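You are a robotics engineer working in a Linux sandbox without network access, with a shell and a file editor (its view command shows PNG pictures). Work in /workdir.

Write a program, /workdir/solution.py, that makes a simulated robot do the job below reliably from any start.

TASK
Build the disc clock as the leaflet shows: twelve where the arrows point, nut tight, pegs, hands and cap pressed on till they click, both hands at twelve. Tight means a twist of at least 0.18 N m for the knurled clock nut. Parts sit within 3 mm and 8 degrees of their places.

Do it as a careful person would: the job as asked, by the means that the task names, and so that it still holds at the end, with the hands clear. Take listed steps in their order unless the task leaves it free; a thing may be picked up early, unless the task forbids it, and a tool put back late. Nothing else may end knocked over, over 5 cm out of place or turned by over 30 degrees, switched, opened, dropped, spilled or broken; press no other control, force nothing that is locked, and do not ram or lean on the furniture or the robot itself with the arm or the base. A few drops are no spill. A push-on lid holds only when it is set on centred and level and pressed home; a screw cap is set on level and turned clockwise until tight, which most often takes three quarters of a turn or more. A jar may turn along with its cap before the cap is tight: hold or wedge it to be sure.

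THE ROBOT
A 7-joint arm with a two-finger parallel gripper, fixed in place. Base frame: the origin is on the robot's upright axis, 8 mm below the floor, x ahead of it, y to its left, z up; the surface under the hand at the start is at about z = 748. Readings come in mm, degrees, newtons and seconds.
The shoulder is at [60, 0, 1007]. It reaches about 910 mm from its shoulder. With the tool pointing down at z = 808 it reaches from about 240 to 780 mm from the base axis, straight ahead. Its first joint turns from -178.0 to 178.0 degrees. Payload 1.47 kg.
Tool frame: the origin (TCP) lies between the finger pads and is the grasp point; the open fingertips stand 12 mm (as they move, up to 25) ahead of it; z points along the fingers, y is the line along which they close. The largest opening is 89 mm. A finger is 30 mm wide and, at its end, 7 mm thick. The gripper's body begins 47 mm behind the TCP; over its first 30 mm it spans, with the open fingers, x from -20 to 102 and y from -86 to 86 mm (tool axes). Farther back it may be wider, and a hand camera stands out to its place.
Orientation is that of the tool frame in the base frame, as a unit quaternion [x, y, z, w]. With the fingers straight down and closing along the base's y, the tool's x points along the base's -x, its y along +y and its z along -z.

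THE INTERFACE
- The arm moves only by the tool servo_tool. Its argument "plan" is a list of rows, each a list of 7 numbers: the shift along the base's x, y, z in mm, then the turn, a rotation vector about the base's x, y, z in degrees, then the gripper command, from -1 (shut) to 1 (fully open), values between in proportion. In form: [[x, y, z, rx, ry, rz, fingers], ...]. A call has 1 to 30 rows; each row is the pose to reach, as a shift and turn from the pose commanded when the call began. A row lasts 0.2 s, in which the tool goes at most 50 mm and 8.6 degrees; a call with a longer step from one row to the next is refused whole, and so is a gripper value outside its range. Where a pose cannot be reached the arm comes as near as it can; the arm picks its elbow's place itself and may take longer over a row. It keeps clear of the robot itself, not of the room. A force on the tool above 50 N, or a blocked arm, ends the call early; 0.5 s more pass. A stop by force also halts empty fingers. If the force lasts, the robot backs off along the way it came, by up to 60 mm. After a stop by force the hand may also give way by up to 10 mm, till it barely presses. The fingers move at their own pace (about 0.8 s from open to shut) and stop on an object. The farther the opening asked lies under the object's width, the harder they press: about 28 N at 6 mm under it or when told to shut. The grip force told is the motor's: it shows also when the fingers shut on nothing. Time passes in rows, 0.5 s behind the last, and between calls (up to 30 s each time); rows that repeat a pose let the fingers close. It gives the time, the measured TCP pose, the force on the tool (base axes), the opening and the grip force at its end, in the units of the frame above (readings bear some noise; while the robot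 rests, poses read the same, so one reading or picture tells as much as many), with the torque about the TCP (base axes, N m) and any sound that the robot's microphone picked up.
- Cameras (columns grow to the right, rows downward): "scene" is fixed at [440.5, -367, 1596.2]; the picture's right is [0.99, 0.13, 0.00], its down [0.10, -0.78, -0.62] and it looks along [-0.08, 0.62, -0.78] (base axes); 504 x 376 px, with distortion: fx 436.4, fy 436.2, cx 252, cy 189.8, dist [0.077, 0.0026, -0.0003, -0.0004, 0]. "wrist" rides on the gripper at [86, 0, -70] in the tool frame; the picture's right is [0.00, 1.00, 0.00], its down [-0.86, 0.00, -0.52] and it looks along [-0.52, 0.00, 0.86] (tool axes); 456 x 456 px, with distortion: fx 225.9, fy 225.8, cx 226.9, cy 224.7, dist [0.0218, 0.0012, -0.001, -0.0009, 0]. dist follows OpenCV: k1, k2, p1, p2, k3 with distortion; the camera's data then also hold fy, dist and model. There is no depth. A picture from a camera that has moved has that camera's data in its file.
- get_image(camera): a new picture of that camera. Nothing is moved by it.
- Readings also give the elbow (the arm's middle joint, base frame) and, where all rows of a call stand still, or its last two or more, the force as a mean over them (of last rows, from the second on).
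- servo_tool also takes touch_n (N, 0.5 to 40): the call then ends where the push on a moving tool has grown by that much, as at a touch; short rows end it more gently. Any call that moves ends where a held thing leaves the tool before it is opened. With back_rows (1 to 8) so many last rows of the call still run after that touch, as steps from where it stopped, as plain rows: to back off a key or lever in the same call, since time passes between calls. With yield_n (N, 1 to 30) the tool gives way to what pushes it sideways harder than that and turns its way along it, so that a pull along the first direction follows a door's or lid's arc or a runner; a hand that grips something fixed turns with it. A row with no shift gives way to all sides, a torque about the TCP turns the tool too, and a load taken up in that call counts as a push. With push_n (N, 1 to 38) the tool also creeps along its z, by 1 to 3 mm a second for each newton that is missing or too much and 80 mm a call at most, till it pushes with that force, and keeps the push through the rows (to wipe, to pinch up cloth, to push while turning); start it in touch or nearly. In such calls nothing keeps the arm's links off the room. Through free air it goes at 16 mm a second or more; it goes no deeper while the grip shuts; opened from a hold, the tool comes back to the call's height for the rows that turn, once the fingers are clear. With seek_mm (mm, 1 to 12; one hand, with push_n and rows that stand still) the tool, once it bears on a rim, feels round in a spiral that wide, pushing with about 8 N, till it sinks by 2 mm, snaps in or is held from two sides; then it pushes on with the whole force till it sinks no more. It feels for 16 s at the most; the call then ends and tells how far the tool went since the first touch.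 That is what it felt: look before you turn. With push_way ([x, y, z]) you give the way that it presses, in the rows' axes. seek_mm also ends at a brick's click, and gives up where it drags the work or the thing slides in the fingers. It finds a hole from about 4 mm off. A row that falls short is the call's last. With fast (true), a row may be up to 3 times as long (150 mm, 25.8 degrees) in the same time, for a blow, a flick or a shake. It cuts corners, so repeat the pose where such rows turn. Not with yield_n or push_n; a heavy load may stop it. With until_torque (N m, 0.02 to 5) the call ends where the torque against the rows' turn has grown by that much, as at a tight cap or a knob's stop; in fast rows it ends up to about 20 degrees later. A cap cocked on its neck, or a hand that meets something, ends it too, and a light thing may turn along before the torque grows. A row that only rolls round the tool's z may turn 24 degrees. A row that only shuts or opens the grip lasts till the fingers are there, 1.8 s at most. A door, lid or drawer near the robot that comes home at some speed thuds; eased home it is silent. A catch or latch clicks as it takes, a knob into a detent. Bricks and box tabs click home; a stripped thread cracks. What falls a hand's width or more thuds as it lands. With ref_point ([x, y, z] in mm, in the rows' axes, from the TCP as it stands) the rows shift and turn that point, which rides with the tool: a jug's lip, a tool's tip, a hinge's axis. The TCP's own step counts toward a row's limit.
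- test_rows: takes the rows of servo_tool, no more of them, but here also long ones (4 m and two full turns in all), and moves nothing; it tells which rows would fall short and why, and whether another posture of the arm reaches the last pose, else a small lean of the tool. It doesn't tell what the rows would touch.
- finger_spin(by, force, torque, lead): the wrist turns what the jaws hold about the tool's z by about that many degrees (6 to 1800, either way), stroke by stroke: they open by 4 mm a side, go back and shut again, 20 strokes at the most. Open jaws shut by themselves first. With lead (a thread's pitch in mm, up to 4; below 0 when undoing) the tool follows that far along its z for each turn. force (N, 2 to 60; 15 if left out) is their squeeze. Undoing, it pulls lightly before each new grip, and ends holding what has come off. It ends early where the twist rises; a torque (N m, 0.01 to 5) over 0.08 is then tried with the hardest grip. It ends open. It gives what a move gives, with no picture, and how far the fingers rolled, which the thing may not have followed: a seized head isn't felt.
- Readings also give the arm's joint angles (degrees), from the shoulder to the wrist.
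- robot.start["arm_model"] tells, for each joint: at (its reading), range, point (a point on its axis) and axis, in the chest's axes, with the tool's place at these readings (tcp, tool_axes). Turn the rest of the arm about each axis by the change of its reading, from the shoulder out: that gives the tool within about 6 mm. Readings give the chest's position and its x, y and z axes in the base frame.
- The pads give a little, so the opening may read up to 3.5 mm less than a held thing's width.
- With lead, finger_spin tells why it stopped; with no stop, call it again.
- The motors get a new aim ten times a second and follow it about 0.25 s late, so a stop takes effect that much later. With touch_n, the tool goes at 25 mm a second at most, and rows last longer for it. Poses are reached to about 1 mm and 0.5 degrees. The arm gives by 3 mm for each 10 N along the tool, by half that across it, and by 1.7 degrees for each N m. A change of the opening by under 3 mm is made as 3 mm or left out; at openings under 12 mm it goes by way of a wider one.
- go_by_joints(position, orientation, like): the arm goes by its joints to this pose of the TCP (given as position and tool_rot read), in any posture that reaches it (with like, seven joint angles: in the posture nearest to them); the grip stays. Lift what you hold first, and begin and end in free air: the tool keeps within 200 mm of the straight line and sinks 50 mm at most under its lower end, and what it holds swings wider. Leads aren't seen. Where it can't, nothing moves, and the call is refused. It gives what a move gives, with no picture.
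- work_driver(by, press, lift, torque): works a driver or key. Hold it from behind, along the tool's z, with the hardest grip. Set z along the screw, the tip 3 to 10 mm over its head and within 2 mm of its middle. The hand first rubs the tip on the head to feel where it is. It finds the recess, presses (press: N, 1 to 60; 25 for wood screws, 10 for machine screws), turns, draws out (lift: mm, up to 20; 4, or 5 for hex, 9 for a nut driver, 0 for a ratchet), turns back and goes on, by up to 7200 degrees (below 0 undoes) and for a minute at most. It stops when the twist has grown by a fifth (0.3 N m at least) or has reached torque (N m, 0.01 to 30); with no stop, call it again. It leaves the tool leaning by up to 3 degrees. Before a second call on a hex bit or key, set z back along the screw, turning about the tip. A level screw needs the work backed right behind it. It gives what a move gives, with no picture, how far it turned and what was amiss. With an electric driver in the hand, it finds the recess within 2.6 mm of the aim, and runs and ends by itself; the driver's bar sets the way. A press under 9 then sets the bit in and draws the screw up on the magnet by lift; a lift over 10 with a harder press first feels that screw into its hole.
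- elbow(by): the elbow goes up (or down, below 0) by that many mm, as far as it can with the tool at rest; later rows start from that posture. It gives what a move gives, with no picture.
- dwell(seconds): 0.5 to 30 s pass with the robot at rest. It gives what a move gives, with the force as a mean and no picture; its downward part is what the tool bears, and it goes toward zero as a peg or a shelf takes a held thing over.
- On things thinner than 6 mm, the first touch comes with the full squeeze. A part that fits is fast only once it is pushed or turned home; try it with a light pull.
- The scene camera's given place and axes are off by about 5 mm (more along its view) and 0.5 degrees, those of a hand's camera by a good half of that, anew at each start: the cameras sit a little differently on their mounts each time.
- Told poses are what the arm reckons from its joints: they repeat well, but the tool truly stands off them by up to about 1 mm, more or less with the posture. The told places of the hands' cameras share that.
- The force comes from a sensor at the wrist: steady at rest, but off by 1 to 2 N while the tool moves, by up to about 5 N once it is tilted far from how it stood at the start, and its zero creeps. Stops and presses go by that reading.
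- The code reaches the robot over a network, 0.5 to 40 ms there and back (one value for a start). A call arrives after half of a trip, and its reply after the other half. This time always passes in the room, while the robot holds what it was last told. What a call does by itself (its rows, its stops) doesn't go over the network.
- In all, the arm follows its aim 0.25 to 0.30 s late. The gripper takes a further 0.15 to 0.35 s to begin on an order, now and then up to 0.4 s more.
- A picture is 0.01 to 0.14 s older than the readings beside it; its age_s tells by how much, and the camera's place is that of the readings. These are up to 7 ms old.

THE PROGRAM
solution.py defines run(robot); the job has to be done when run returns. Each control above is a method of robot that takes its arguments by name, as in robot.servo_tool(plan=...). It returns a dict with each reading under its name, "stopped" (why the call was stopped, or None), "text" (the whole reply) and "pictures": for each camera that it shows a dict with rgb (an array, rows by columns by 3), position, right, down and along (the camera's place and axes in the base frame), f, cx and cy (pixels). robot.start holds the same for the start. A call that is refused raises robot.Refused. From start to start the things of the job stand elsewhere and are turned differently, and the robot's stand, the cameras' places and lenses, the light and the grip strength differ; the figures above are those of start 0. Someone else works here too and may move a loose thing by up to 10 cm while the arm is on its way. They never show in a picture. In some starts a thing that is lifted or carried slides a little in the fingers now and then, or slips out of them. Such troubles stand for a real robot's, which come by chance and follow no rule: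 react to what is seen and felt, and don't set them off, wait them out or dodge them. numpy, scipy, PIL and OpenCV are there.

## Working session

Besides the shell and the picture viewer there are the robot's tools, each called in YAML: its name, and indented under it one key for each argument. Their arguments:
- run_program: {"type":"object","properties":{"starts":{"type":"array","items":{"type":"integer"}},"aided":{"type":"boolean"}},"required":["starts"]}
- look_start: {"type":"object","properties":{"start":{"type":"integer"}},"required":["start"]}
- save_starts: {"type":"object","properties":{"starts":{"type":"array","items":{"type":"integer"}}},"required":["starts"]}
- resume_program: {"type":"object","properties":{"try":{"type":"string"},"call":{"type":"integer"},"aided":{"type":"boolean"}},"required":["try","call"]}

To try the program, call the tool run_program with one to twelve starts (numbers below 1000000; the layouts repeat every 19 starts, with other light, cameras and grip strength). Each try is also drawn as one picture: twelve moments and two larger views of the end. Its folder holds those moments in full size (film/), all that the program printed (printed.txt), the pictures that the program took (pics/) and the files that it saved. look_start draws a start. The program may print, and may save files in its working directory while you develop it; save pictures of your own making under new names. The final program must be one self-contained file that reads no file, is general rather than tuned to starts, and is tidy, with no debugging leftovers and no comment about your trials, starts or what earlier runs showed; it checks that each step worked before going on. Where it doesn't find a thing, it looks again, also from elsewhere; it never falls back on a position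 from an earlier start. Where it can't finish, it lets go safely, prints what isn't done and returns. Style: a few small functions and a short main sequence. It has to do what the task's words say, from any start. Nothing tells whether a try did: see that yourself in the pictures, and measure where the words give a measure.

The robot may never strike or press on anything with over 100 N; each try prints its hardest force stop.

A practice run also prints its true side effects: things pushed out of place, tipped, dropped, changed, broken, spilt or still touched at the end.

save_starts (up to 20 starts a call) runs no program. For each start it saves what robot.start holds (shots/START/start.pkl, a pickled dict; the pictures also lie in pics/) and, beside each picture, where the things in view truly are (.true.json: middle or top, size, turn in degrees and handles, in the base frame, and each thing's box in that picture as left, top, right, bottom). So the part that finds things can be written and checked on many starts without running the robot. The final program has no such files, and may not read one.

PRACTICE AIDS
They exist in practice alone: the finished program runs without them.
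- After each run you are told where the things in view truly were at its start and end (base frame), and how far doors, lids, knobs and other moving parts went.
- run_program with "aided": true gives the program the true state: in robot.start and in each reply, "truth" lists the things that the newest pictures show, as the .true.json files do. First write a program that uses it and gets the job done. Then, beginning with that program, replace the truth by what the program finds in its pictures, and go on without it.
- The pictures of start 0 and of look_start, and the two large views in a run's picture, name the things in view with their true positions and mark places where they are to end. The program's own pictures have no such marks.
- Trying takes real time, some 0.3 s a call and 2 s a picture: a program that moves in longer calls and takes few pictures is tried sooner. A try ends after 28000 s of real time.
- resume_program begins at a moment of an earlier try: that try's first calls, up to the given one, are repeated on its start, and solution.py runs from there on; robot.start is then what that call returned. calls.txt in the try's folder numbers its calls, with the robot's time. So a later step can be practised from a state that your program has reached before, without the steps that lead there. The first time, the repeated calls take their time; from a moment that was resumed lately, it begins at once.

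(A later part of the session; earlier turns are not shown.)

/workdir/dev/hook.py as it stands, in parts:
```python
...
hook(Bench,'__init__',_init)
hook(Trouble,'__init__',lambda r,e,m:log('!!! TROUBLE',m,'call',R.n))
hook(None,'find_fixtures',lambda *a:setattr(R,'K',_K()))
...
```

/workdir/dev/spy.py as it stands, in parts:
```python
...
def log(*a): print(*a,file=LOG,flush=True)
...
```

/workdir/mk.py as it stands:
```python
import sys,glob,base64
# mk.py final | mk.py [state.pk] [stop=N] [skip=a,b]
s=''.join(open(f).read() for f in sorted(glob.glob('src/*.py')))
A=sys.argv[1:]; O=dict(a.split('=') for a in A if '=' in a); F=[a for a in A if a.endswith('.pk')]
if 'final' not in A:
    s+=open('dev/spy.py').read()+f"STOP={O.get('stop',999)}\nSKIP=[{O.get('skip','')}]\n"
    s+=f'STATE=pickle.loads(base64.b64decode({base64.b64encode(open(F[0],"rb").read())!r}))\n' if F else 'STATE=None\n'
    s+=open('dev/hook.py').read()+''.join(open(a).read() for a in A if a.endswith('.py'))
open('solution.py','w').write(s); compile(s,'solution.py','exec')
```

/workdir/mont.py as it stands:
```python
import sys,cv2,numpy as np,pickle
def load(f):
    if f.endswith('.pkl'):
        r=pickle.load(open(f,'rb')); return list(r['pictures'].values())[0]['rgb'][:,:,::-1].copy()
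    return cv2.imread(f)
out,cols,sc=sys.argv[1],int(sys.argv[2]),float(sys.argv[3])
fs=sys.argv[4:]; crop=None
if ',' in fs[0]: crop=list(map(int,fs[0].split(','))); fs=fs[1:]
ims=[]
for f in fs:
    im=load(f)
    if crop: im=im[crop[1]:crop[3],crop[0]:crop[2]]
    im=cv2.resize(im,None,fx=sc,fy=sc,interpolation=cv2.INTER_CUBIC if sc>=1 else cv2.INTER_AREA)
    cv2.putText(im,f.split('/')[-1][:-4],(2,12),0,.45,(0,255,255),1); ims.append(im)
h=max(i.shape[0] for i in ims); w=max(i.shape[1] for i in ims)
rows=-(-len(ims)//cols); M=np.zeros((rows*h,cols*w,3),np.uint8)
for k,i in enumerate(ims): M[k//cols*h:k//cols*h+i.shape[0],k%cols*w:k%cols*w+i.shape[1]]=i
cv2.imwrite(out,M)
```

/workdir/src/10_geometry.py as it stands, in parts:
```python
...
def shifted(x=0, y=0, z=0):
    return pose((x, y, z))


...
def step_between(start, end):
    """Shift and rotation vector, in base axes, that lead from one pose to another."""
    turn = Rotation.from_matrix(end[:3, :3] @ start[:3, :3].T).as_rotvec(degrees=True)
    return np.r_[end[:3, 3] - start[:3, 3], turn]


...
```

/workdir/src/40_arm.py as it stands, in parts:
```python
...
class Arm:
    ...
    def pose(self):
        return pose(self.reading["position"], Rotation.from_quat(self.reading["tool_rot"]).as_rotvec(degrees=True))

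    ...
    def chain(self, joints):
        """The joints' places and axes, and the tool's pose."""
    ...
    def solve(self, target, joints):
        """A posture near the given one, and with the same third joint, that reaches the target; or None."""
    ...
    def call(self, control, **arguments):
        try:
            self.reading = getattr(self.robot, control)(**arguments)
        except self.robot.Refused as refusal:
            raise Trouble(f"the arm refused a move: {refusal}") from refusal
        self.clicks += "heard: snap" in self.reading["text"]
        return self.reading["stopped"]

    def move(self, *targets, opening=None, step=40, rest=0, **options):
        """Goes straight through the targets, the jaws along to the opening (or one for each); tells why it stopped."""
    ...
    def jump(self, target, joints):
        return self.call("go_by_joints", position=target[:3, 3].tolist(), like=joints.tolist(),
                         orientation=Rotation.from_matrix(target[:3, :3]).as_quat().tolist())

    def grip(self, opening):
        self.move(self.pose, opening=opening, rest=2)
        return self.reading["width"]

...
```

```bash
cd /workdir; for d in runs/025*; do echo "## $d"; grep -E 'TROUBLE|END' $d/log.txt | sed 's/!!! TROUBLE//' | cut -c1-90 | tr '\n' ';'; echo; done; for s in 25 27 37 29; do echo "## $s"; grep -B3 -m1 REFUSED runs/025_start$s/log.txt | sed 's/<[^>]*>//' | cut -c1-190; done; for s in 24 30; do echo "## $s"; grep -B3 -m1 'no free way' runs/025_start$s/log.txt | sed 's/<[^>]*>//' | cut -c1-250; done
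```

```text
## runs/025_start21
 the nut is not where it was call 139; no nut is to be seen call 189; no nut is to be seen call 240; no nut is to be seen call 292; no nut is to be seen call 342; no nut is to be seen call 393;END call 393 cpu 132 real 598;
## runs/025_start22
 there is no free way call 159; there is no free way call 159; there is no free way call 159; there is no free way call 159; there is no free way call 159; there is no free way call 159;END call 159 cpu 14 real 373;
## runs/025_start24
 there is no free way call 143; there is no free way call 143; there is no free way call 143; there is no free way call 143; there is no free way call 143; there is no free way call 143;END call 143 cpu 12 real 331;
## runs/025_start25
 the arm refused a move: it found no way there; nothing moved call 66; the arm refused a move: it found no way there; nothing moved call 76;END call 76 cpu 10 real 97;
## runs/025_start26
 there is no free way call 142; there is no free way call 142; there is no free way call 142; there is no free way call 142; there is no free way call 142; there is no free way call 142;END call 142 cpu 12 real 348;
## runs/025_start27
 the arm refused a move: it found no way there; nothing moved call 67; the arm refused a move: it found no way there; nothing moved call 77;END call 77 cpu 10 real 104;
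## runs/025_start29
 the brown peg is not where it was call 320; the arm refused a move: it found no way there; nothing moved call 372; the arm refused a move: it found no way there; nothing moved call 393; the arm refused a move: it found no way there; nothing moved call 414; the arm refused a move: it found no way there; nothing moved call 435; the arm refused a move: it found no way there; nothing moved call 456;END call 459 cpu 27 real 1144;
## runs/025_start30
 there is no free way call 97; there is no free way call 97;END call 97 cpu 12 real 151;
## runs/025_start32
 there is no free way call 143; there is no free way call 143; there is no free way call 143; there is no free way call 143; there is no free way call 143; there is no free way call 143;END call 143 cpu 12 real 337;
## runs/025_start33
 the red peg slipped out call 169; the red peg did not click call 255; the red peg did not click call 350; the red peg is not where it was call 358; the red peg did not click call 421; the red peg is not where it was call 429; the red peg did not click call 462;END call 462 cpu 24 real 1468;
## runs/025_start35
 there is no free way call 159; there is no free way call 159; there is no free way call 159; there is no free way call 159; there is no free way call 159; there is no free way call 159;END call 159 cpu 13 real 345;
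## runs/025_start37
 the arm refused a move: it found no way there; nothing moved call 51; the arm refused a move: it found no way there; nothing moved call 61;END call 61 cpu 9 real 83;
## 25
face face [ 0.2 -0.3 32.3] t0 y90 m1.00 
#64 servo {'plan': 2} t97 [-10.5   1.  175.9] F [-0.2  0.4 -0.1] w 88.4 q [  5  -1 -99]  
#65 servo {'plan': 3} t99 [-10.8   1.1 176.6] F [-0.3  0.3 -0.1] w 34.3 q [  5  -1 -99]  
#66 go_by_joints {'like': [119.0, 41.9, 0.0, 94.3, -49.6, 84.6, 52.1]} REFUSED it found no way there; nothing moved
## 27
face face [ 0.2 -0.2 32.6] t0 y90 m1.00 
#65 servo {'plan': 2} t94 [-10.7   0.5 176.2] F [ 0.1 -0.  -0. ] w 88.7 q [   0    0 -100]  
#66 servo {'plan': 3} t96 [-10.8   0.7 176.2] F [ 0.1 -0.1 -0.2] w 33.6 q [   0    0 -100]  
#67 go_by_joints {'like': [110.2, 40.0, 0.0, 95.6, -52.2, 83.0, 49.8]} REFUSED it found no way there; nothing moved
## 37
face face [ 0.2 -0.  32.7] t0 y90 m1.00 
#49 servo {'plan': 2} t69 [-12.7  -0.6 176.2] F [ 0.2  0.4 -0.1] w 88.8 q [ -1   0 100]  
#50 servo {'plan': 3} t70 [-12.6  -0.6 176.2] F [0.1 0.3 0.1] w 33.6 q [ -1   0 100]  
#51 go_by_joints {'like': [116.4, 43.8, 0.0, 89.6, -49.3, 86.5, 49.9]} REFUSED it found no way there; nothing moved
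## 29
#370 servo {'plan': 3} t738 [106.6 -38.8  29.1] F [-0.4  0.3  0.1] w 13.9 q [ 5 -1  3]  
picked sc1.09 o12 lean0 w13.9 at [-10.9  -0.   21.6] 
#371 servo {'plan': 7} t740 [106.3 -39.1 148.8] F [-0.  -0.2 -0.7] w 13.9 q [1 0 2]  
#372 go_by_joints {'like': [-84.5, 18.3, 30.0, 133.6, 50.8, 103.1, -150.7]} REFUSED it found no way there; nothing moved
## 24
#141 go_by {'like': [45.1, 22.3, 0.0, 113.8, 0.0, 43.9, -0.0]} t223 [254.4  -0.7  88.1] F [ 0.1 -0.2  0.1] w 36.3 q [ 2 -1  1]  
#142 servo {'plan': 2} t224 [254.1  -1.   80. ] F [-0.1  0.   0.1] w 36.3 q [ 2 -1  1]  
#143 finge {'by': 900, 'force': 15, 'torque': 0.25, 'lead': 0.75} t278 [256.    0.3  78.1] F [0.1 0.1 0.2] w 38.4 q [-23  14 170]  fingers rolled: 900.0 | strokes: 6
!!! TROUBLE there is no free way call 143
## 30
#95 servo {'plan': 4} t148 [174.3 -67.3  62.8] F [-0.4 -0.7 -1.6] w 20.0 q [-14 -80  95]  
#96 servo {'plan': 5} t150 [175.4 -66.5  57.9] F [-0.5  2.1  1.7] w 25.5 q [-17 -86  90]  
#97 servo {'plan': 13} t153 [138.  -99.1  57.3] F [-0.1 -0.4 -0.3] w 25.9 q [ -9 -73  88]  
!!! TROUBLE there is no free way call 97
```

```bash
cd /workdir && for s in 21 22 24 26 29 30 32 33 35; do grep -A4 -m1 '^face face' runs/025_start$s/log.txt | grep go_by | sed 's/<[^>]*>//' | cut -c1-190; done; ls runs/025_start25/film runs/025_start25/*.pk; python mont.py v/a.png 3 1 $(ls runs/025_start25/film/* | tail -3 | head -1) $(ls runs/025_start37/film/* | tail -3| head -1) $(ls runs/025_start29/film/* | tail -3| head -1) shots/6/pics/*scene.png shots/8/pics/*scene.png shots/10/pics/*scene.png
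```

```text
#49 go_by {'like': [77.6, 31.6, 0.0, 107.8, -44.6, 85.9, 57.6]} t68 [-104.5  -88.7   88.7] F [-0.3  0.3  0. ] w 34.0 q [  1 -45  58]  
#67 go_by {'like': [100.3, 29.8, 0.0, 113.2, -63.1, 71.2, 51.0]} t98 [-105.1  -88.    88.9] F [-0.4  0.  -0.3] w 34.5 q [  0 -63  51]  
#51 go_by {'like': [106.1, 38.3, 0.0, 100.7, -58.0, 76.3, 49.3]} t72 [-105.6  -87.7   89.2] F [-0.1  0.2 -0.1] w 34.5 q [  0 -58  50]  
#51 go_by {'like': [108.2, 41.5, 0.0, 94.7, -54.0, 81.0, 49.2]} t72 [-104.7  -88.6   88.9] F [ 0.1 -0.   0.6] w 33.6 q [  1 -55  50]  
#48 go_by {'like': [72.3, 23.5, 0.0, 122.9, -51.0, 78.0, 59.7]} t70 [-105.1  -87.7   88.5] F [ 0.3  0.4 -0. ] w 34.0 q [  1 -51  60]  
#84 go_by {'like': [71.3, 18.9, 0.0, 129.3, -50.0, 77.6, 61.9]} t127 [-106.3  -87.6   88.6] F [-0.2 -0.2 -0.3] w 33.7 q [  2 -50  62]  
#51 go_by {'like': [94.6, 40.3, 0.0, 96.2, -57.2, 78.1, 47.5]} t72 [-104.7  -89.2   88.6] F [0.3 0.  0.5] w 34.0 q [  0 -57  48]  
#48 go_by {'like': [106.5, 32.5, 0.0, 108.3, -50.8, 81.1, 55.1]} t68 [-105.5  -88.8   88.9] F [ 0.3 -0.4  1.5] w 33.5 q [  1 -51  55]  
#66 go_by {'like': [95.0, 26.6, 0.0, 117.7, -62.5, 71.2, 52.7]} t97 [-105.5  -87.4   88.2] F [ 0.3  1.1 -0.2] w 34.3 q [  1 -63  53]  
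runs/025_start25/state_0000.pk
runs/025_start25/state_0038.pk

runs/025_start25/film:
00_0s.png
01_12s.png
02_18s.png
03_31s.png
04_38s.png
05_56s.png
06_62s.png
07_73s.png
08_81s.png
09_96s.png
10_101s.png
11_111s.png
```

View /workdir/v/a.png

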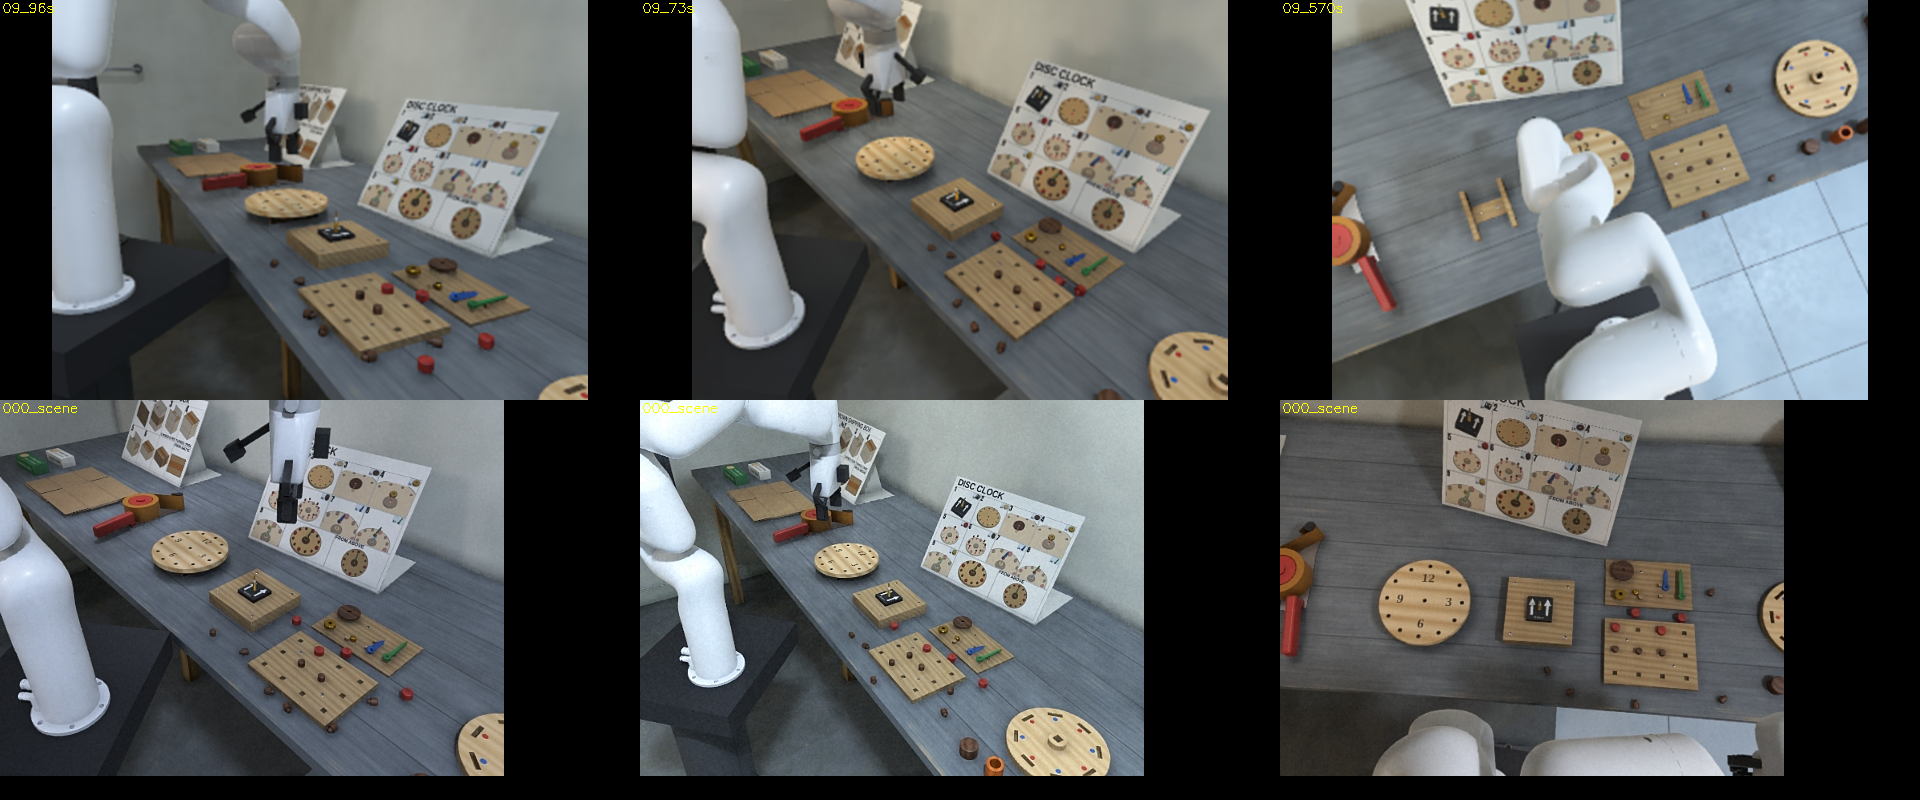

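```bash
cd /workdir && cat > dev/y1.py <<'E'
def build(b):
    a=b.arm; q0=a.joints; T0=a.pose
    def tr(name,q,like=True,back=True):
        q=np.array(q,float); P,_,T=a.chain(q); kw=dict(like=q.tolist()) if like else {}
        try:
            a.reading=R.go_by_joints(position=T[:3,3].tolist(),orientation=Rotation.from_matrix(T[:3,:3]).as_quat().tolist(),**kw); log(name,q,'OK',a.joints,'elbow',P[3],'wrist',P[5],'tcp',T[:3,3])
            if back: a.jump(T0,q0)
        except R.Refused as e: log(name,q,'REF',e,'elbow',P[3],'wrist',P[5],'tcp',T[:3,3])
    log(a.model['range'].tolist())
    q=np.array([119.0, 41.9, 0.0, 94.3, -49.6, 84.6, 52.1]); T=a.chain(q)[2]
    tr('same',q); tr('nolike',q,False)
    for z in (40,80,160): tr(f'up{z}',a.solve(shifted(z=z)@T,q))
    for d in (5,10,20): tr(f'j1-{d}',q-[d,0,0,0,0,0,0])
    for j in (-30,30): tr(f'j3{j}',a.solve(T,q+[-j,0,j,0,0,0,0]))
    log(R.test_rows(plan=[[*step_between(T0,T),0]])['text'])
    tr('half',(q+q0)/2,back=False); tr('rest',q); a.jump(T0,q0)
    q=np.array([-84.5, 18.3, 30.0, 133.6, 50.8, 103.1, -150.7]); T=a.chain(q)[2]
    tr('mid',[25,-10,0,130,0,55,0],back=False); q0=a.joints; T0=a.pose
    tr('b',q); tr('half',(q+q0)/2,back=False); tr('rest',q)
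E
python mk.py runs/025_start25/state_0038.pk dev/y1.py
```

```text
(no output)
```

resume_program:
  try: "025_start25"
  call: 65

```text
start 25: the program ran to its end; ended at 153 s after 24 calls; force stops 0; side effects: none; picture: runs/026_start25/film.png
truly, at the start (base frame, mm): clock face middle [121.0, 515.0, 763.0], turned -39.0 degrees; brown centre disc middle [533.0, 334.0, 747.0], turned -39.0 degrees; small brown peg middle [327.0, 183.0, 737.0], turned -85.0 degrees; small brown peg middle [393.0, 88.0, 737.0], turned -94.0 degrees; small brown peg middle [430.0, 56.0, 737.0], turned -159.0 degrees; small brown peg middle [506.0, 26.0, 737.0], turned -42.0 degrees; small brown peg middle [251.0, 232.0, 737.0], turned 101.0 degrees; small brown peg middle [444.0, 159.0, 745.0], turned -39.0 degrees; small brown peg middle [483.0, 128.0, 745.0], turned -39.0 degrees; small brown peg middle [573.0, 96.0, 737.0], turned -173.0 degrees; large red peg middle [422.0, 294.0, 739.0], turned 110.0 degrees; large red peg middle [475.0, 198.0, 745.0], turned -39.0 degrees; large red peg middle [528.0, 209.0, 739.0], turned -32.0 degrees; large red peg middle [633.0, 120.0, 739.0], turned -3.0 degrees; knurled clock nut middle [494.0, 285.0, 748.0], turned -39.0 degrees; short blue hour hand middle [587.0, 238.0, 743.0], turned -42.0 degrees
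truly, at the end (base frame, mm): clock face middle [121.0, 515.0, 763.0], turned -39.0 degrees; brown centre disc middle [533.0, 334.0, 747.0], turned -39.0 degrees; small brown peg middle [327.0, 183.0, 737.0], turned -85.0 degrees; small brown peg middle [393.0, 88.0, 737.0], turned -94.0 degrees; small brown peg middle [430.0, 56.0, 737.0], turned -159.0 degrees; small brown peg middle [506.0, 26.0, 737.0], turned -42.0 degrees; small brown peg middle [251.0, 232.0, 737.0], turned 101.0 degrees; small brown peg middle [444.0, 159.0, 745.0], turned -39.0 degrees; small brown peg middle [483.0, 128.0, 745.0], turned -39.0 degrees; small brown peg middle [573.0, 96.0, 737.0], turned -173.0 degrees; large red peg middle [575.0, 35.0, 740.0], turned 70.0 degrees; large red peg middle [475.0, 198.0, 745.0], turned -39.0 degrees; large red peg middle [528.0, 209.0, 739.0], turned -32.0 degrees; large red peg middle [633.0, 120.0, 739.0], turned -3.0 degrees; knurled clock nut middle [494.0, 285.0, 748.0], turned -39.0 degrees; short blue hour hand middle [587.0, 238.0, 743.0], turned -42.0 degrees
```

```bash
cd /workdir && ./L 026 260; grep -v '^#' runs/025_start33/log.txt | sed -n '/red peg., 12/,$p' | cut -c1-150;  grep -v '^#' runs/025_start21/log.txt | sed -n '/nut., 0/,$p' | cut -c1-150 | head -12
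```

```text
##### runs/026_start25
[[-175.0, 175.0], [-116.0, 118.0], [-175.0, 175.0], [-3.0, 181.0], [-175.0, 175.0], [-95.0, 178.0], [-175.0, 175.0]]
same [119.   41.9   0.   94.3 -49.6  84.6  52.1] REF it found no way there; nothing moved elbow [ -53.9  205.3 1190.1] wrist [-196.   461.6  996.4] tcp [-16.1 511.8 818.1]
nolike [119.   41.9   0.   94.3 -49.6  84.6  52.1] OK [102.5  44.3  21.6  93.1 -60.6  93.5  57. ] elbow [ -53.9  205.3 1190.1] wrist [-196.   461.6  996.4] tcp [-16.1 511.8 818.1]
up40 [119.3  37.5   0.   94.7 -49.2  87.3  49.2] REF it found no way there; nothing moved elbow [ -47.7  192.  1207.4] wrist [-197.1  458.6 1034.4] tcp [-16.1 511.8 858.1]
up80 [119.6  33.6   0.   94.4 -49.   90.3  46.2] REF it found no way there; nothing moved elbow [ -41.8  179.2 1221.9] wrist [-198.5  455.5 1072. ] tcp [-16.  511.7 898.1]
up160 [120.2  27.6   0.   91.  -49.   96.8  39.4] REF it found no way there; nothing moved elbow [ -31.8  157.5 1242.4] wrist [-201.7  449.5 1146.4] tcp [-16.1 511.8 978.1]
j1-5 [114.   41.9   0.   94.3 -49.6  84.6  52.1] REF it found no way there; nothing moved elbow [ -35.6  214.5 1190.1] wrist [-154.8  482.1  996.4] tcp [ 28.8 516.5 818.1]
j1-10 [109.   41.9   0.   94.3 -49.6  84.6  52.1] OK [108.5  41.7   0.5  94.5 -49.9  84.5  52.2] elbow [ -16.5  222.  1190.1] wrist [-111.9  499.   996.4] tcp [ 74.  517.2 818.1]
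j1-20 [ 99.   41.9   0.   94.3 -49.6  84.6  52.1] OK [ 99.3  41.9  -0.4  94.2 -49.3  84.4  51.9] elbow [  23.2  231.9 1190.1] wrist [-22.7 521.3 996.4] tcp [163.5 506.9 818.1]
j3-30 [142.6  45.9 -30.   96.2 -32.1  74.1  42.1] REF it found no way there; nothing moved elbow [-116.5  168.  1178.2] wrist [-200.2  451.7  988.8] tcp [-16.  511.6 818. ]
j330 [ 96.4  46.4  30.   92.7 -65.   97.5  58.8] OK [ 97.1  45.9  29.1  93.  -64.4  96.9  58.5] elbow [   6.5  239.1 1176.1] wrist [-193.5  468.8 1001.1] tcp [-16.2 511.6 818.3]
every row is in reach
half [ 99.2  27.9   2.5 102.1 -25.5  70.3 -23.6] OK [ 99.1  27.8   2.6 102.3 -25.5  70.2 -23.6] elbow [  28.1  180.9 1241.3] wrist [ -37.1  486.2 1080.3] tcp [ 45.7 501.1 836.2]
rest [119.   41.9   0.   94.3 -49.6  84.6  52.1] REF it found no way there; nothing moved elbow [ -53.9  205.3 1190.1] wrist [-196.   461.6  996.4] tcp [-16.1 511.8 818.1]
mid [ 25. -10.   0. 130.   0.  55.   0.] OK [ 27.9  -9.8  -2.9 129.8  -0.4  55.2   0.2] elbow [  60.6    0.3 1304.7] wrist [ 364.6  142.1 1200.5] tcp [452.6 183.1 961.2]
b [ -84.5   18.3   30.   133.6   50.8  103.1 -150.7] OK [ -86.1   18.7   31.8  133.5   50.4  102.7 -150.4] elbow [  99. -132. 1271.] wrist [ 267.3 -308.  1017.9] tcp [369.3 -79.9 952.5]
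half [-28.3   4.2  13.6 131.7  25.2  79.2 -75.2] OK [-26.7   4.3  11.9 131.6  25.3  79.3 -75.4] elbow [ 129.6  -23.6 1295.5] wrist [ 415.   -95.5 1103.7] tcp [379.1  18.5 874.8]
rest [ -84.5   18.3   30.   133.6   50.8  103.1 -150.7] OK [ -86.4   18.4   32.   133.8   50.7  102.7 -150.4] elbow [  99. -132. 1271.] wrist [ 267.3 -308.  1017.9] tcp [369.3 -79.9 952.5]
END call 62 cpu 0 real 30
=== mount [('red peg', 12)] call 156 cpu 12 real 624
examined red peg [631.6  15.3   6.5] t180 y-169 m0.92 <true[-0.2  0.7  0. ] t180> im 162
 fit pick red peg [-0.1 -0.2 -0. ]  m0.87
picked sc0.63 o12 lean10 w19.6 at [-9.4  0.  24.5] <true[-0.2  0.7  1. ] t180>
!!! TROUBLE the red peg slipped out call 169
examined red peg [354.9 105.1  11.3] t0 y54 m0.92 <true[-0.7 -0.2  0.2] t0> im 178
 fit pick red peg [ 0.2  0.3 -0. ]  m0.94
picked sc1.00 o12 lean0 w20.0 at [ 0.1 -0.  21.2] <true[-0.7 -0.2  1.2] t0>
 fit insert hole [-0.  -0.1 -0. ]  m0.95
 fit insert red peg [-0.5 -0.5 -0. ]  m0.60
 push (11,) clicks 1 [253.5  82.7  38.7] <true[-0.3 -0.5  1.3] t0>
let go red peg [253.5  82.7  50.2] t0 y171 m1.00 <true[-0.3 -0.5  1.3] t0>
=== mount [('red peg', 3)] call 193 cpu 16 real 686
examined red peg [475.2 -25.1  17.7] t0 y57 m1.00 <true[-0.5 -0.3 -0.3] t0> im 202
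 fit pick red peg [ 0.   0.4 -0. ] [-0.  -0.  -1.1] m0.90
picked sc1.15 o12 lean0 w20.0 at [ 0.   0.  20.7] <true[-0.6 -0.3 -0.3] t0>
 fit insert hole [-0.4 -0.8 -0. ]  m0.95
 fit insert red peg [ 0.   0.1 -0. ]  m0.52
 push (11,) clicks 1 [337.7  -1.6  45.3] <true[-0.2  0.5 -0.4] t1>
 push (11,) clicks 1 [335.8  -1.7  46. ] <true[-0.3 -0.2 -0.1] t1>
 push (11,) clicks 1 [338.1  -0.5  45.5] <true[-0.6 -0.4  0.4] t7>
 push (11,) clicks 1 [335.8   0.6  45.1] <true[-0.4 -1.   0.8] t8>
 push (11,) clicks 1 [338.4   0.8  44.1] <true[-0.2 -1.   0.8] t12>
 push (11,) clicks 1 [338.6   0.8  43.5] <true[-0.4 -1.   1.4] t13>
let go red peg [338.6   0.7  55. ] t1 y71 m1.00 <true[-1.7 -2.5  2.4] t78>
 fit top_of red peg [-0.1  0.6 -0.3] [10.  -9.7 -0.1] m0.63
 push (12, 17, 23, 30, 38) clicks 1 [337.7  -2.8  90.4] <red p [335.5  -1.9  55. ] in[ 1.5 -2.2 35.4] tilt 74/2>
!!! TROUBLE the red peg did not click call 255
examined red peg [339.1  -0.6  55.3] t78 y29 m0.81 <true[-0.1 -0.   0.2] t78> im 263
 fit pick red peg [ 0.1  0.4 -0. ] [-0.  -0.  -0.8] m0.92
picked sc0.93 o12 lean0 w19.6 at [-11.7  -0.   18.1] <true[ 0.  -0.2  0.2] t78>
let go red peg [212.  -44.8  57.4] t0 y16 m1.00 <true[-0.5  0.3  0.1] t0>
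examined red peg [212.  -45.   57.4] t0 y-26 m0.93 <true[-0.4  0.5  0. ] t0> im 282
 fit pick red peg [-0.1  0.2 -0. ]  m0.82
picked sc1.16 o12 lean0 w20.0 at [ 0.3  0.  20.4] <true[-0.7  0.5  0. ] t0>
 fit insert hole [ 0.1 -3.5  0. ]  m0.85
 fit insert red peg [-0.  -0.1 -0. ]  m0.45
 push (11,) clicks 1 [338.1  -1.8  45. ] <true[-0.5 -0.5 -0.1] t0>
 push (11,) clicks 1 [337.8  -2.9  45. ] <true[-0.1  0.5 -0.1] t5>
 push (11,) clicks 1 [338.   -2.2  44.4] <true[-0.3 -0.2  0.5] t2>
 push (11,) clicks 1 [337.9  -2.1  44.9] <true[-0.3 -0.3  0. ] t2>
 push (11,) clicks 1 [338.3  -1.6  44.4] <true[-0.6 -0.7  0.5] t1>
 push (11,) clicks 1 [337.8  -3.   43.9] <true[-0.2  0.7  1. ] t4>
 push (11,) clicks 1 [337.8  -2.4  43.9] <true[-0.2 -0.   1. ] t4>
 push (11,) clicks 1 [338.8  -3.3  45. ] <true[-0.4  0.1  1.9] t1>
 push (11,) clicks 1 [337.9  -2.4  43.6] <true[-0.2  0.   1.3] t2>
let go red peg [337.9  -2.5  55.1] t0 y-49 m1.00 <true[-1.8  9.1  9.3] t53>
 fit top_of red peg [-0.2  0.2  0. ] [ 7.4 -0.3 -1.1] m0.04
 push (12, 17, 23, 30, 38) clicks 1 [341.6   0.   70.3] 
!!! TROUBLE the red peg did not click call 350
!!! TROUBLE the red peg is not where it was call 358
examined red peg [525.3 -25.   17.5] t0 y48 m1.02 <true[-0.9 -0.  -0. ] t0> im 364
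 fit pick red peg [-0.   0.2 -0. ] [0.  0.  0.9] m0.90
picked sc1.16 o12 lean0 w20.0 at [-0.8  0.  20.2] <true[-0.5  0.9 -0. ] t0>
 fit insert hole [-0.3 -3.5  0. ]  m0.93
 fit insert red peg [-0.1 -0.5 -0. ]  m0.59
 push (11,) clicks 1 [337.8  -2.5  45.3] <true[-0.1  0.2  0.7] t4>
 push (11,) clicks 1 [338.1  -2.5  44.8] <true[-0.4  0.2  0.2] t4>
 push (11,) clicks 1 [337.9  -2.3  45.2] <true[-0.2 -0.1 -0.2] t4>
 push (11,) clicks 1 [337.5  -2.   45.6] <true[-0.6  0.2  0.4] t5>
 push (11,) clicks 1 [338.3  -1.6  44.7] <true[-0.6 -0.8  1.3] t3>
 push (11,) clicks 1 [337.8  -3.   44.4] <true[-0.8 -0.1  1.6] t8>
 push (11,) clicks 1 [337.7  -3.4  43.3] <true[-0.7  0.2  1.7] t9>
let go red peg [337.8  -3.4  54.8] t0 y71 m1.00 <true[-16.6 -20.4   2.7] t180>
 fit top_of red peg [ 0. -0. -0.]  m0.00
 push (12, 17, 23, 30, 38) clicks 1 [337.4  -9.1  69.6] <red p [318.  -27.6  55. ] in[-22.8 -13.3  15.4] tilt 179/2>
!!! TROUBLE the red peg did not click call 421
!!! TROUBLE the red peg is not where it was call 429
examined red peg [317.4 -29.2  52.6] t0 y-166 m0.88 <true[-0.7  0.   4.9] t180> im 435
 fit pick red peg [-0.4 -0.  -0. ]  m0.74
picked sc1.16 o12 lean0 w19.6 at [ 0.9  0.  21.3] <true[-0.4  0.4  4.9] t180>
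 fit insert hole [-0.  -3.7  0. ]  m0.82
 fit insert red peg [-0.2 -0.8 -0. ]  m0.50
 push (11,) clicks 1 [337.2  -4.6  41. ] <true[-0.1 -0.   5. ] t179>
let go red peg [337.2  -4.5  52.5] t0 y-169 m1.00 <true[-0.1 -0.   5. ] t180>
 fit top_of red peg [ 0.1  0.1 -0.3] [ 0.1 -3.1  0. ] m0.86
 push (12, 17, 23, 30, 38) clicks 1 [334.9 -13.   88.4] <red p [336.5  -5.3  55. ] in[ 8.1 -0.1 33.3] tilt 180/1>
!!! TROUBLE the red peg did not click call 462
END call 462 cpu 24 real 1468
=== mount [('nut', 0)] call 108 cpu 10 real 178
 best_fit nut [255.4  -1.4  68.3] t9 y153 m0.07
on spindle None
examined nut [444.1  51.2  17. ] t37 y-19 m0.73 <true[ 0.6 -0.1  0.7] t38> im 121
 fit pick nut [0.5 0.1 0. ] [-0.  -0.   1.4] m0.77
picked sc0.95 o12 lean0 w8.2 at [-0.4  0.2 24. ] <true[0.6 0.8 2.7] t90>
let go nut [645.3  20.4  12.6] t7 y7 m1.00 <true[-1.7  0.3  0.1] t51>
!!! TROUBLE the nut is not where it was call 139
 best_fit nut [254.3  -1.   68.6] t2 y90 m0.07
on spindle None
scan 15 brown peg [ 576.8 -174.8    7.6] t90 y29 m0.72; brown peg [ 500.7 -189.7    8.1] t90 y-30 m0.83; brown peg [384.8 -92.    7.6] t90 y131 m0.71;
scan 15 brown peg [ 500.9 -189.7    7.8] t90 y-30 m0.69; brown peg [ 576.7 -174.8    7.7] t90 y30 m0.76; brown peg [384.7 -92.1   7.4] t90 y136 m0.70;
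```

```bash
cd /workdir
cat > D <<'E'
#!/bin/bash
# D run from to [width]: per-call details
sed -n "/^#$2 /,/^#$3 /p" runs/$1/log.txt | sed "s/, .push_way.: \[0, 0, -1\]//; s/'//g; s/stopped in row \([0-9]*\): the force on the tool changed.*/TOUCH\1/; s/; the commanded pose.*//; s/  */ /g; s/servo {plan: /{/" | cut -c1-${4:-200}
E
chmod +x D; ./D 025_start33 166 169; ./D 025_start33 188 192; ./D 025_start33 211 216;  ./D 025_start33 293 296; ./D 025_start33 332 338; grep -v '^#' runs/025_start29/log.txt | sed -n '/red peg., 12/,/call 372/p' | grep -v 'fit pick' | cut -c1-150
```

```text
#166 {9, touch_n: 5} t416 [640.5 25.2 29. ] F [ 0.4 -0.1 0.1] w 32.0 q [0 0 0] <red p [631.4 16. 9. ] in[-9.5 -0.6 21.9] tilt 180/10> 
#167 {3} t418 [640.5 25.2 29.1] F [ 0.5 -0. 0.2] w 19.6 q [0 0 0] <red p [631.4 16. 10. ] in[-9.6 -0.6 21. ] tilt 180/10> 
picked sc0.63 o12 lean10 w19.6 at [-9.4 0. 24.5] <true[-0.2 0.7 1. ] t180>
#168 {2} t419 [640.3 25. 53.5] F [-0. 0. -0.4] w 19.6 q [0 0 0] <red p [630.7 15.2 34. ] in[-10.2 -0.6 21.6] tilt 180/10> 
#169 go_by {like: [5.6, 23.6, 0.0, 128.6, -100.3, 62.2, 150.8]} t420 [648.8 -35.5 47.5] F [0.6 0.1 0.1] w 0.0 q [ 8 -8 18] <brown [696.1 -39.2 7. ] in[37.2 26.7 42.3] tilt 90/2> stopped: the held thin
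#188 image
 fit insert hole [-0. -0.1 -0. ] m0.95
 fit insert red peg [-0.5 -0.5 -0. ] m0.60
#189 {4} t456 [253.5 82.5 82.4] F [ 0.2 -0.1 0.1] w 20.0 q [ 1 0 39] <red p [252.5 82.8 59. ] in[-0.4 -0.8 23.4] tilt 0/0> 
#190 {6, touch_n: 3} t457 [253.2 82.7 76.8] F [ 0.2 -0.7 1.9] w 20.0 q [ 1 -1 40] <red p [252.5 82.8 54. ] in[-0.6 -0.5 22.8] tilt 0/0> TOUCH6
#191 {7, push_n: 11, yield_n: 1} t459 [253.4 83. 70.9] F [ 0.4 -0.6 8.5] w 20.0 q [ 1 -1 40] <red p [253.1 83.6 48. ] in[ 0.1 -0.5 22.9] tilt 0/0> heard: snap
#192 {7, push_n: 1, yield_n: 1} t461 [253.4 82.4 71.4] F [0.4 0.7 0.9] w 20.0 q [ 1 -1 40] <red p [253.2 82.2 49. ] in[-0.4 0.1 22.4] tilt 0/0> 
#211 {4} t489 [337.2 0.7 81.7] F [ 0.2 -0.1 0.3] w 20.0 q [ 1 0 -4] <red p [336.6 1.1 58. ] in[ 0.5 -0.7 23.7] tilt 0/0> 
#212 {6, touch_n: 3} t490 [337.8 0.9 78. ] F [ 0.4 -0.2 1.7] w 20.0 q [ 1 0 -4] <red p [337.4 0.4 54. ] in[-0.3 -0.3 24. ] tilt 0/0> TOUCH6
#213 {7, push_n: 11, yield_n: 1} t492 [337.8 1. 76. ] F [ 0.7 -1.8 11. ] w 20.0 q [ 1 -1 -4] <red p [338.1 1.2 53. ] in[ 0.4 0.2 23. ] tilt 0/1> 
#214 {7, push_n: 1, yield_n: 1} t494 [337.7 -1.3 77.6] F [0.6 0.8 2.2] w 20.0 q [ 1 -1 -4] <red p [337.5 -1. 54. ] in[ 0.5 -0.3 23.6] tilt 1/1> 
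 push (11,) clicks 1 [337.7 -1.6 45.3] <true[-0.2 0.5 -0.4] t1>
#215 {1} t495 [337.6 -1.6 80.9] F [ 0.3 0. -0.2] w 20.0 q [ 1 0 -4] <red p [336.9 -1.8 58. ] in[ 0. -0.7 22.9] tilt 1/1> 
#216 {2} t496 [336.9 1.2 82.2] F [ 0.4 -0.2 -0. ] w 20.0 q [ 1 0 -4] <red p [336.6 1.1 59. ] in[-0.1 -0.2 23.2] tilt 0/0> 
#293 {6, touch_n: 3} t621 [337.9 -2.2 79. ] F [0.1 0. 0.3] w 20.0 q [-2 0 2] <red p [337.7 -2.4 56. ] in[-0.3 -0.3 23. ] tilt 0/0> TOUCH4
#294 {7, push_n: 11, yield_n: 1} t623 [338. -2.2 75.7] F [0.8 0. 9.8] w 20.0 q [-2 1 2] <red p [338.3 -1.6 53. ] in[ 0.5 0.2 22.7] tilt 0/0> 
#295 {7, push_n: 1, yield_n: 1} t625 [338.2 -2.3 77. ] F [0.2 2.2 1.9] w 20.0 q [-2 1 2] <red p [337.7 -2.4 54. ] in[-0.3 -0.3 23. ] tilt 0/0> 
 push (11,) clicks 1 [338.1 -1.8 45. ] <true[-0.5 -0.5 -0.1] t0>
#296 {1} t626 [338. -4.1 79.8] F [0.5 0.3 0.3] w 20.0 q [-2 1 2] <red p [337.8 -3.8 57. ] in[ 0.2 -0.1 22.8] tilt 5/0> 
#332 {2} t679 [337.7 -1.4 80.6] F [ 0.7 -0.2 0.2] w 19.6 q [-1 1 2] <red p [337.5 -1. 59. ] in[ 0.3 -0.2 21.6] tilt 2/0> 
#333 {5, touch_n: 3} t680 [337.9 -1. 76. ] F [-0.1 -0.2 1.4] w 19.6 q [-1 1 2] <red p [337.5 -1. 55. ] in[-0.1 -0.3 21. ] tilt 2/0> TOUCH5
#334 {7, push_n: 11, yield_n: 1} t682 [338.1 -1.4 74.2] F [ 0.9 -1.1 9.2] w 19.6 q [-1 0 2] <red p [337.5 -1. 53. ] in[-0. -0.6 21.2] tilt 2/1> 
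#335 {7, push_n: 1, yield_n: 1} t684 [337.8 -2.8 75.6] F [1. 1. 2.2] w 19.6 q [-1 0 2] <red p [337.7 -2.4 54. ] in[ 0.3 -0.2 21.6] tilt 2/0> 
 push (11,) clicks 1 [337.9 -2.4 43.6] <true[-0.2 0. 1.3] t2>
#336 {3} t686 [337.9 -2.7 75.6] F [ 0.3 -0.1 -0. ] w 28.9 q [-1 0 2] <red p [336.1 6.7 62. ] in[ 8.4 -4.5 13.6] tilt 53/0> 
let go red peg [337.9 -2.5 55.1] t0 y-49 m1.00 <true[-1.8 9.1 9.3] t53>
#337 {2} t687 [337.8 -3. 100.2] F [ 0.1 0.2 -0. ] w 28.3 q [-1 0 2] <red p [327.4 -14.7 56. ] in[-14.5 -6.2 44.2] tilt 90/0> 
#338 {3} t689 [337.8 -2.9 100.2] F [ 0.3 0.1 -0. ] w 88.8 q [-1 0 2] <red p [327.4 -14.7 56. ] in[-14.6 -6.1 44.2] tilt 90/0> 
=== mount [('red peg', 12)] call 157 cpu 13 real 631
examined red peg [425.1 -25.1  17.8] t0 y88 m0.99 <true[ 0.9 -0.4 -0.6] t0> im 163
picked sc1.16 o12 lean0 w19.6 at [-0.4  0.  20.5] <true[ 0.9 -0.4 -0.6] t0>
 fit insert hole [-0.4 -0.  -0. ]  m0.96
 fit insert red peg [ 0.3  0.3 -0. ]  m0.46
 push (11,) clicks 1 [255.3  82.6  40.8] <true[ 1.3  0.5 -0.1] t0>
let go red peg [255.3  82.6  52.3] t0 y80 m1.00 <true[ 1.3  0.5 -0.1] t0>
=== mount [('red peg', 3)] call 176 cpu 14 real 665
examined red peg [469.3  13.6  12. ] t0 y177 m0.80 <true[0.1 0.3 0.2] t0> im 184
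picked sc1.10 o12 lean0 w19.9 at [-6.1 -0.  19.2] <true[1.3 0.2 0.2] t0>
 fit insert hole [-0.  -0.7 -0. ]  m0.93
 fit insert red peg [-0.1 -0.4 -0. ]  m0.43
 push (11,) clicks 1 [337.3  -2.3  42.8] <true[ 1.3  0.2 -0.1] t2>
let go red peg [337.3  -2.3  54.3] t0 y160 m1.00 <true[ 1.3  0.2 -0.1] t2>
 fit top_of red peg [-0.   0.1 -0.3] [ 0.3 -2.6 -0. ] m0.83
 push (12, 17, 23, 30, 38) clicks 2 [336.5  -4.   81.5] <red p [338.6  -3.1  48.7] in[ 1.6  1.7 32.8] tilt 0/0>
=== mount [('red peg', 6)] call 207 cpu 16 real 716
examined red peg [525.  -25.2  17.8] t0 y91 m0.99 <true[ 0.3  0.3 -0.6] t0> im 215
picked sc1.16 o12 lean0 w19.9 at [-0.2 -0.  20.7] <true[ 0.5  0.1 -0.6] t0>
 fit insert hole [-3.2  0.2  0. ]  m0.98
 fit insert red peg [ 0.  0. -0.]  m0.58
 push (11,) clicks 2 [252.5 -84.   43.3] <true[-0.   0.9 -0.6] t2>
let go red peg [252.5 -84.1  54.8] t0 y130 m1.00 <true[ 1.   0.8 -0.6] t2>
 fit top_of red peg [ 0.  -0.1 -0.1] [-0.6  0.9  0. ] m0.89
 push (12, 17, 23, 30, 38) clicks 3 [251.9 -86.1  82.1] <red p [253.5 -83.2  48.7] in[ 3.4  0.9 33.4] tilt 0/1>
=== mount [('red peg', 9)] call 239 cpu 17 real 782
examined red peg [570.7   9.4  11.6] t0 y81 m0.81 <true[ 0.8 -0.1  0.6] t0> im 247
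picked sc1.07 o12 lean0 w19.9 at [-10.   -0.   20.3] <true[ 0.7 -0.1  0.6] t0>
 fit insert hole [-0.3  1.5 -0. ]  m0.90
 fit insert red peg [ 0.1 -0.8 -0. ]  m0.67
 push (11,) clicks 3 [172.   -0.5  44.4] <true[0.2 0.5 0.3] t1>
 push (11,) clicks 3 [172.   -0.6  44.8] <true[ 0.3  0.5 -0.1] t0>
 push (11,) clicks 3 [172.5  -0.6  45.5] <true[0.7 0.3 1.2] t2>
 push (11,) clicks 3 [171.8  -0.4  44.6] <true[0.4 0.3 2.1] t1>
 push (11,) clicks 3 [171.9   0.6  43.2] <true[0.4 0.3 1.5] t2>
let go red peg [171.9   0.6  54.7] t0 y90 m1.00 <true[0.4 0.3 3.5] t4>
 fit top_of red peg [0.  0.2 0.9] [ -0.5 -13.8   0.1] m0.63
 push (12, 17, 23, 30, 38) clicks 4 [171.5  -2.6  81.7] <red p [172.2  -0.1  48.7] in[ 2.7  0.9 33. ] tilt 0/0>
=== mount [('brown peg', 1)] call 292 cpu 19 real 931
examined brown peg [ 280.5 -128.8    7.1] t90 y112 m0.92 <true[ 0.2  0.3 -0.4] t90> im 300
picked sc0.62 o5 lean0 w13.9 at [-10.4   0.   18.4] <true[0.3 0.4 0.6] t90>
let go brown peg [255.4 -83.1  68.9] t0 y150 m1.00 <true[ 0.1 -0.3  0.3] t0>
!!! TROUBLE the brown peg is not where it was call 320
examined brown peg [ 329.9 -172.2    7.5] t90 y-163 m0.86 <true[ 0.1  0.2 -0.8] t90> im 326
picked sc1.23 o12 lean10 w18.4 at [ 2.4 -2.5 21.5] <true[-0.3  0.1  0.2] t90>
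let go brown peg [143.  -95.4   7.6] t90 y107 m1.00 <true[3.2 0.5 0.1] t90>
examined brown peg [145.6 -95.    7. ] t90 y108 m0.93 <true[0.5 0.1 0.7] t90> im 345
picked sc1.41 o12 lean0 w18.4 at [ 0.2 -2.5 19.4] <true[0.5 0.2 0.7] t89>
let go brown peg [106.8 -49.4   6.7] t90 y98 m1.00 <true[ 1.4 -0.1  1. ] t90>
examined brown peg [107.8 -49.6   7.5] t90 y98 m0.90 <true[0.5 0.2 0.2] t90> im 364
picked sc1.09 o12 lean0 w13.9 at [-10.9  -0.   21.6] <true[0.1 0.1 0.2] t90>
!!! TROUBLE the arm refused a move: it found no way there; nothing moved call 372
```

```bash
cd /workdir && cat > dev/y2.py <<'E'
def pp(a,f,n=6,y=1):
    a.move(a.pose,rest=n,push_n=f,push_way=[0,0,-1],**(dict(yield_n=y) if y else {}))
def build(b):
    a=b.arm; a.opening=0
    a.move(shifted(z=-6)@a.pose,step=1,touch_n=2)
    for f in (2,4,6,8,10,6,3,1,1,1): pp(a,f)
    a.grip(28); T=a.pose; a.call('dwell',seconds=2)
    a.move(shifted(z=22)@T); a.grip(0); a.move(shifted(z=5)@T,step=1,touch_n=2)
    for f in (2,4,6,8,10,12,1,14,1,16,1,18,1,21,1,24,1,28,1,32,1):
        pp(a,f)
        if a.clicks: break
    pp(a,1); a.move(shifted(z=22)@T)
E
python mk.py runs/025_start33/state_0193.pk dev/y2.py
```

```text
(no output)
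```

resume_program:
  try: "025_start33"
  call: 211
  aided: true

```text
start 33: the program ran to its end; ended at 547 s after 30 calls; force stops 0; side effects: none; picture: runs/027_start33/film.png
truly, at the start (base frame, mm): clock face middle [244.0, 445.0, 773.0], turned -50.0 degrees; brown centre disc middle [610.0, 187.0, 757.0], turned -44.0 degrees; small brown peg middle [389.0, 114.0, 747.0], turned 120.0 degrees; small brown peg middle [439.0, -47.0, 747.0], turned -175.0 degrees; small brown peg middle [484.0, -38.0, 755.0], turned -50.0 degrees; small brown peg middle [659.0, -115.0, 747.0], turned -114.0 degrees; small brown peg middle [455.0, 110.0, 749.0], turned 63.0 degrees; small brown peg middle [490.0, 32.0, 755.0], turned -50.0 degrees; small brown peg middle [522.0, -6.0, 755.0], turned -50.0 degrees; small brown peg middle [556.0, -90.0, 747.0], turned 102.0 degrees; large red peg middle [551.0, 240.0, 749.0], turned 127.0 degrees; large red peg middle [528.0, 64.0, 755.0], turned -50.0 degrees; large red peg middle [560.0, 26.0, 755.0], turned -50.0 degrees; large red peg middle [660.0, -30.0, 749.0], turned 32.0 degrees; knurled clock nut middle [564.0, 145.0, 758.0], turned -50.0 degrees; short blue hour hand middle [648.0, 82.0, 753.0], turned -56.0 degrees
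truly, at the end (base frame, mm): clock face middle [407.0, 249.0, 778.0], turned -51.0 degrees; brown centre disc middle [407.0, 249.0, 789.0], turned 124.0 degrees; small brown peg middle [389.0, 114.0, 747.0], turned 120.0 degrees; small brown peg middle [439.0, -47.0, 747.0], turned -175.0 degrees; small brown peg middle [484.0, -38.0, 755.0], turned -50.0 degrees; small brown peg middle [659.0, -115.0, 747.0], turned -114.0 degrees; small brown peg middle [455.0, 110.0, 749.0], turned 63.0 degrees; small brown peg middle [490.0, 32.0, 755.0], turned -50.0 degrees; small brown peg middle [522.0, -6.0, 755.0], turned -50.0 degrees; small brown peg middle [556.0, -90.0, 747.0], turned 102.0 degrees; large red peg middle [471.0, 301.0, 789.0], turned -118.0 degrees; large red peg middle [458.0, 184.0, 789.0], turned -37.0 degrees; large red peg middle [560.0, 26.0, 755.0], turned -50.0 degrees; large red peg middle [685.0, -64.0, 750.0], turned -166.0 degrees; knurled clock nut middle [407.0, 249.0, 796.0], turned -48.0 degrees; short blue hour hand middle [648.0, 82.0, 753.0], turned -56.0 degrees
```

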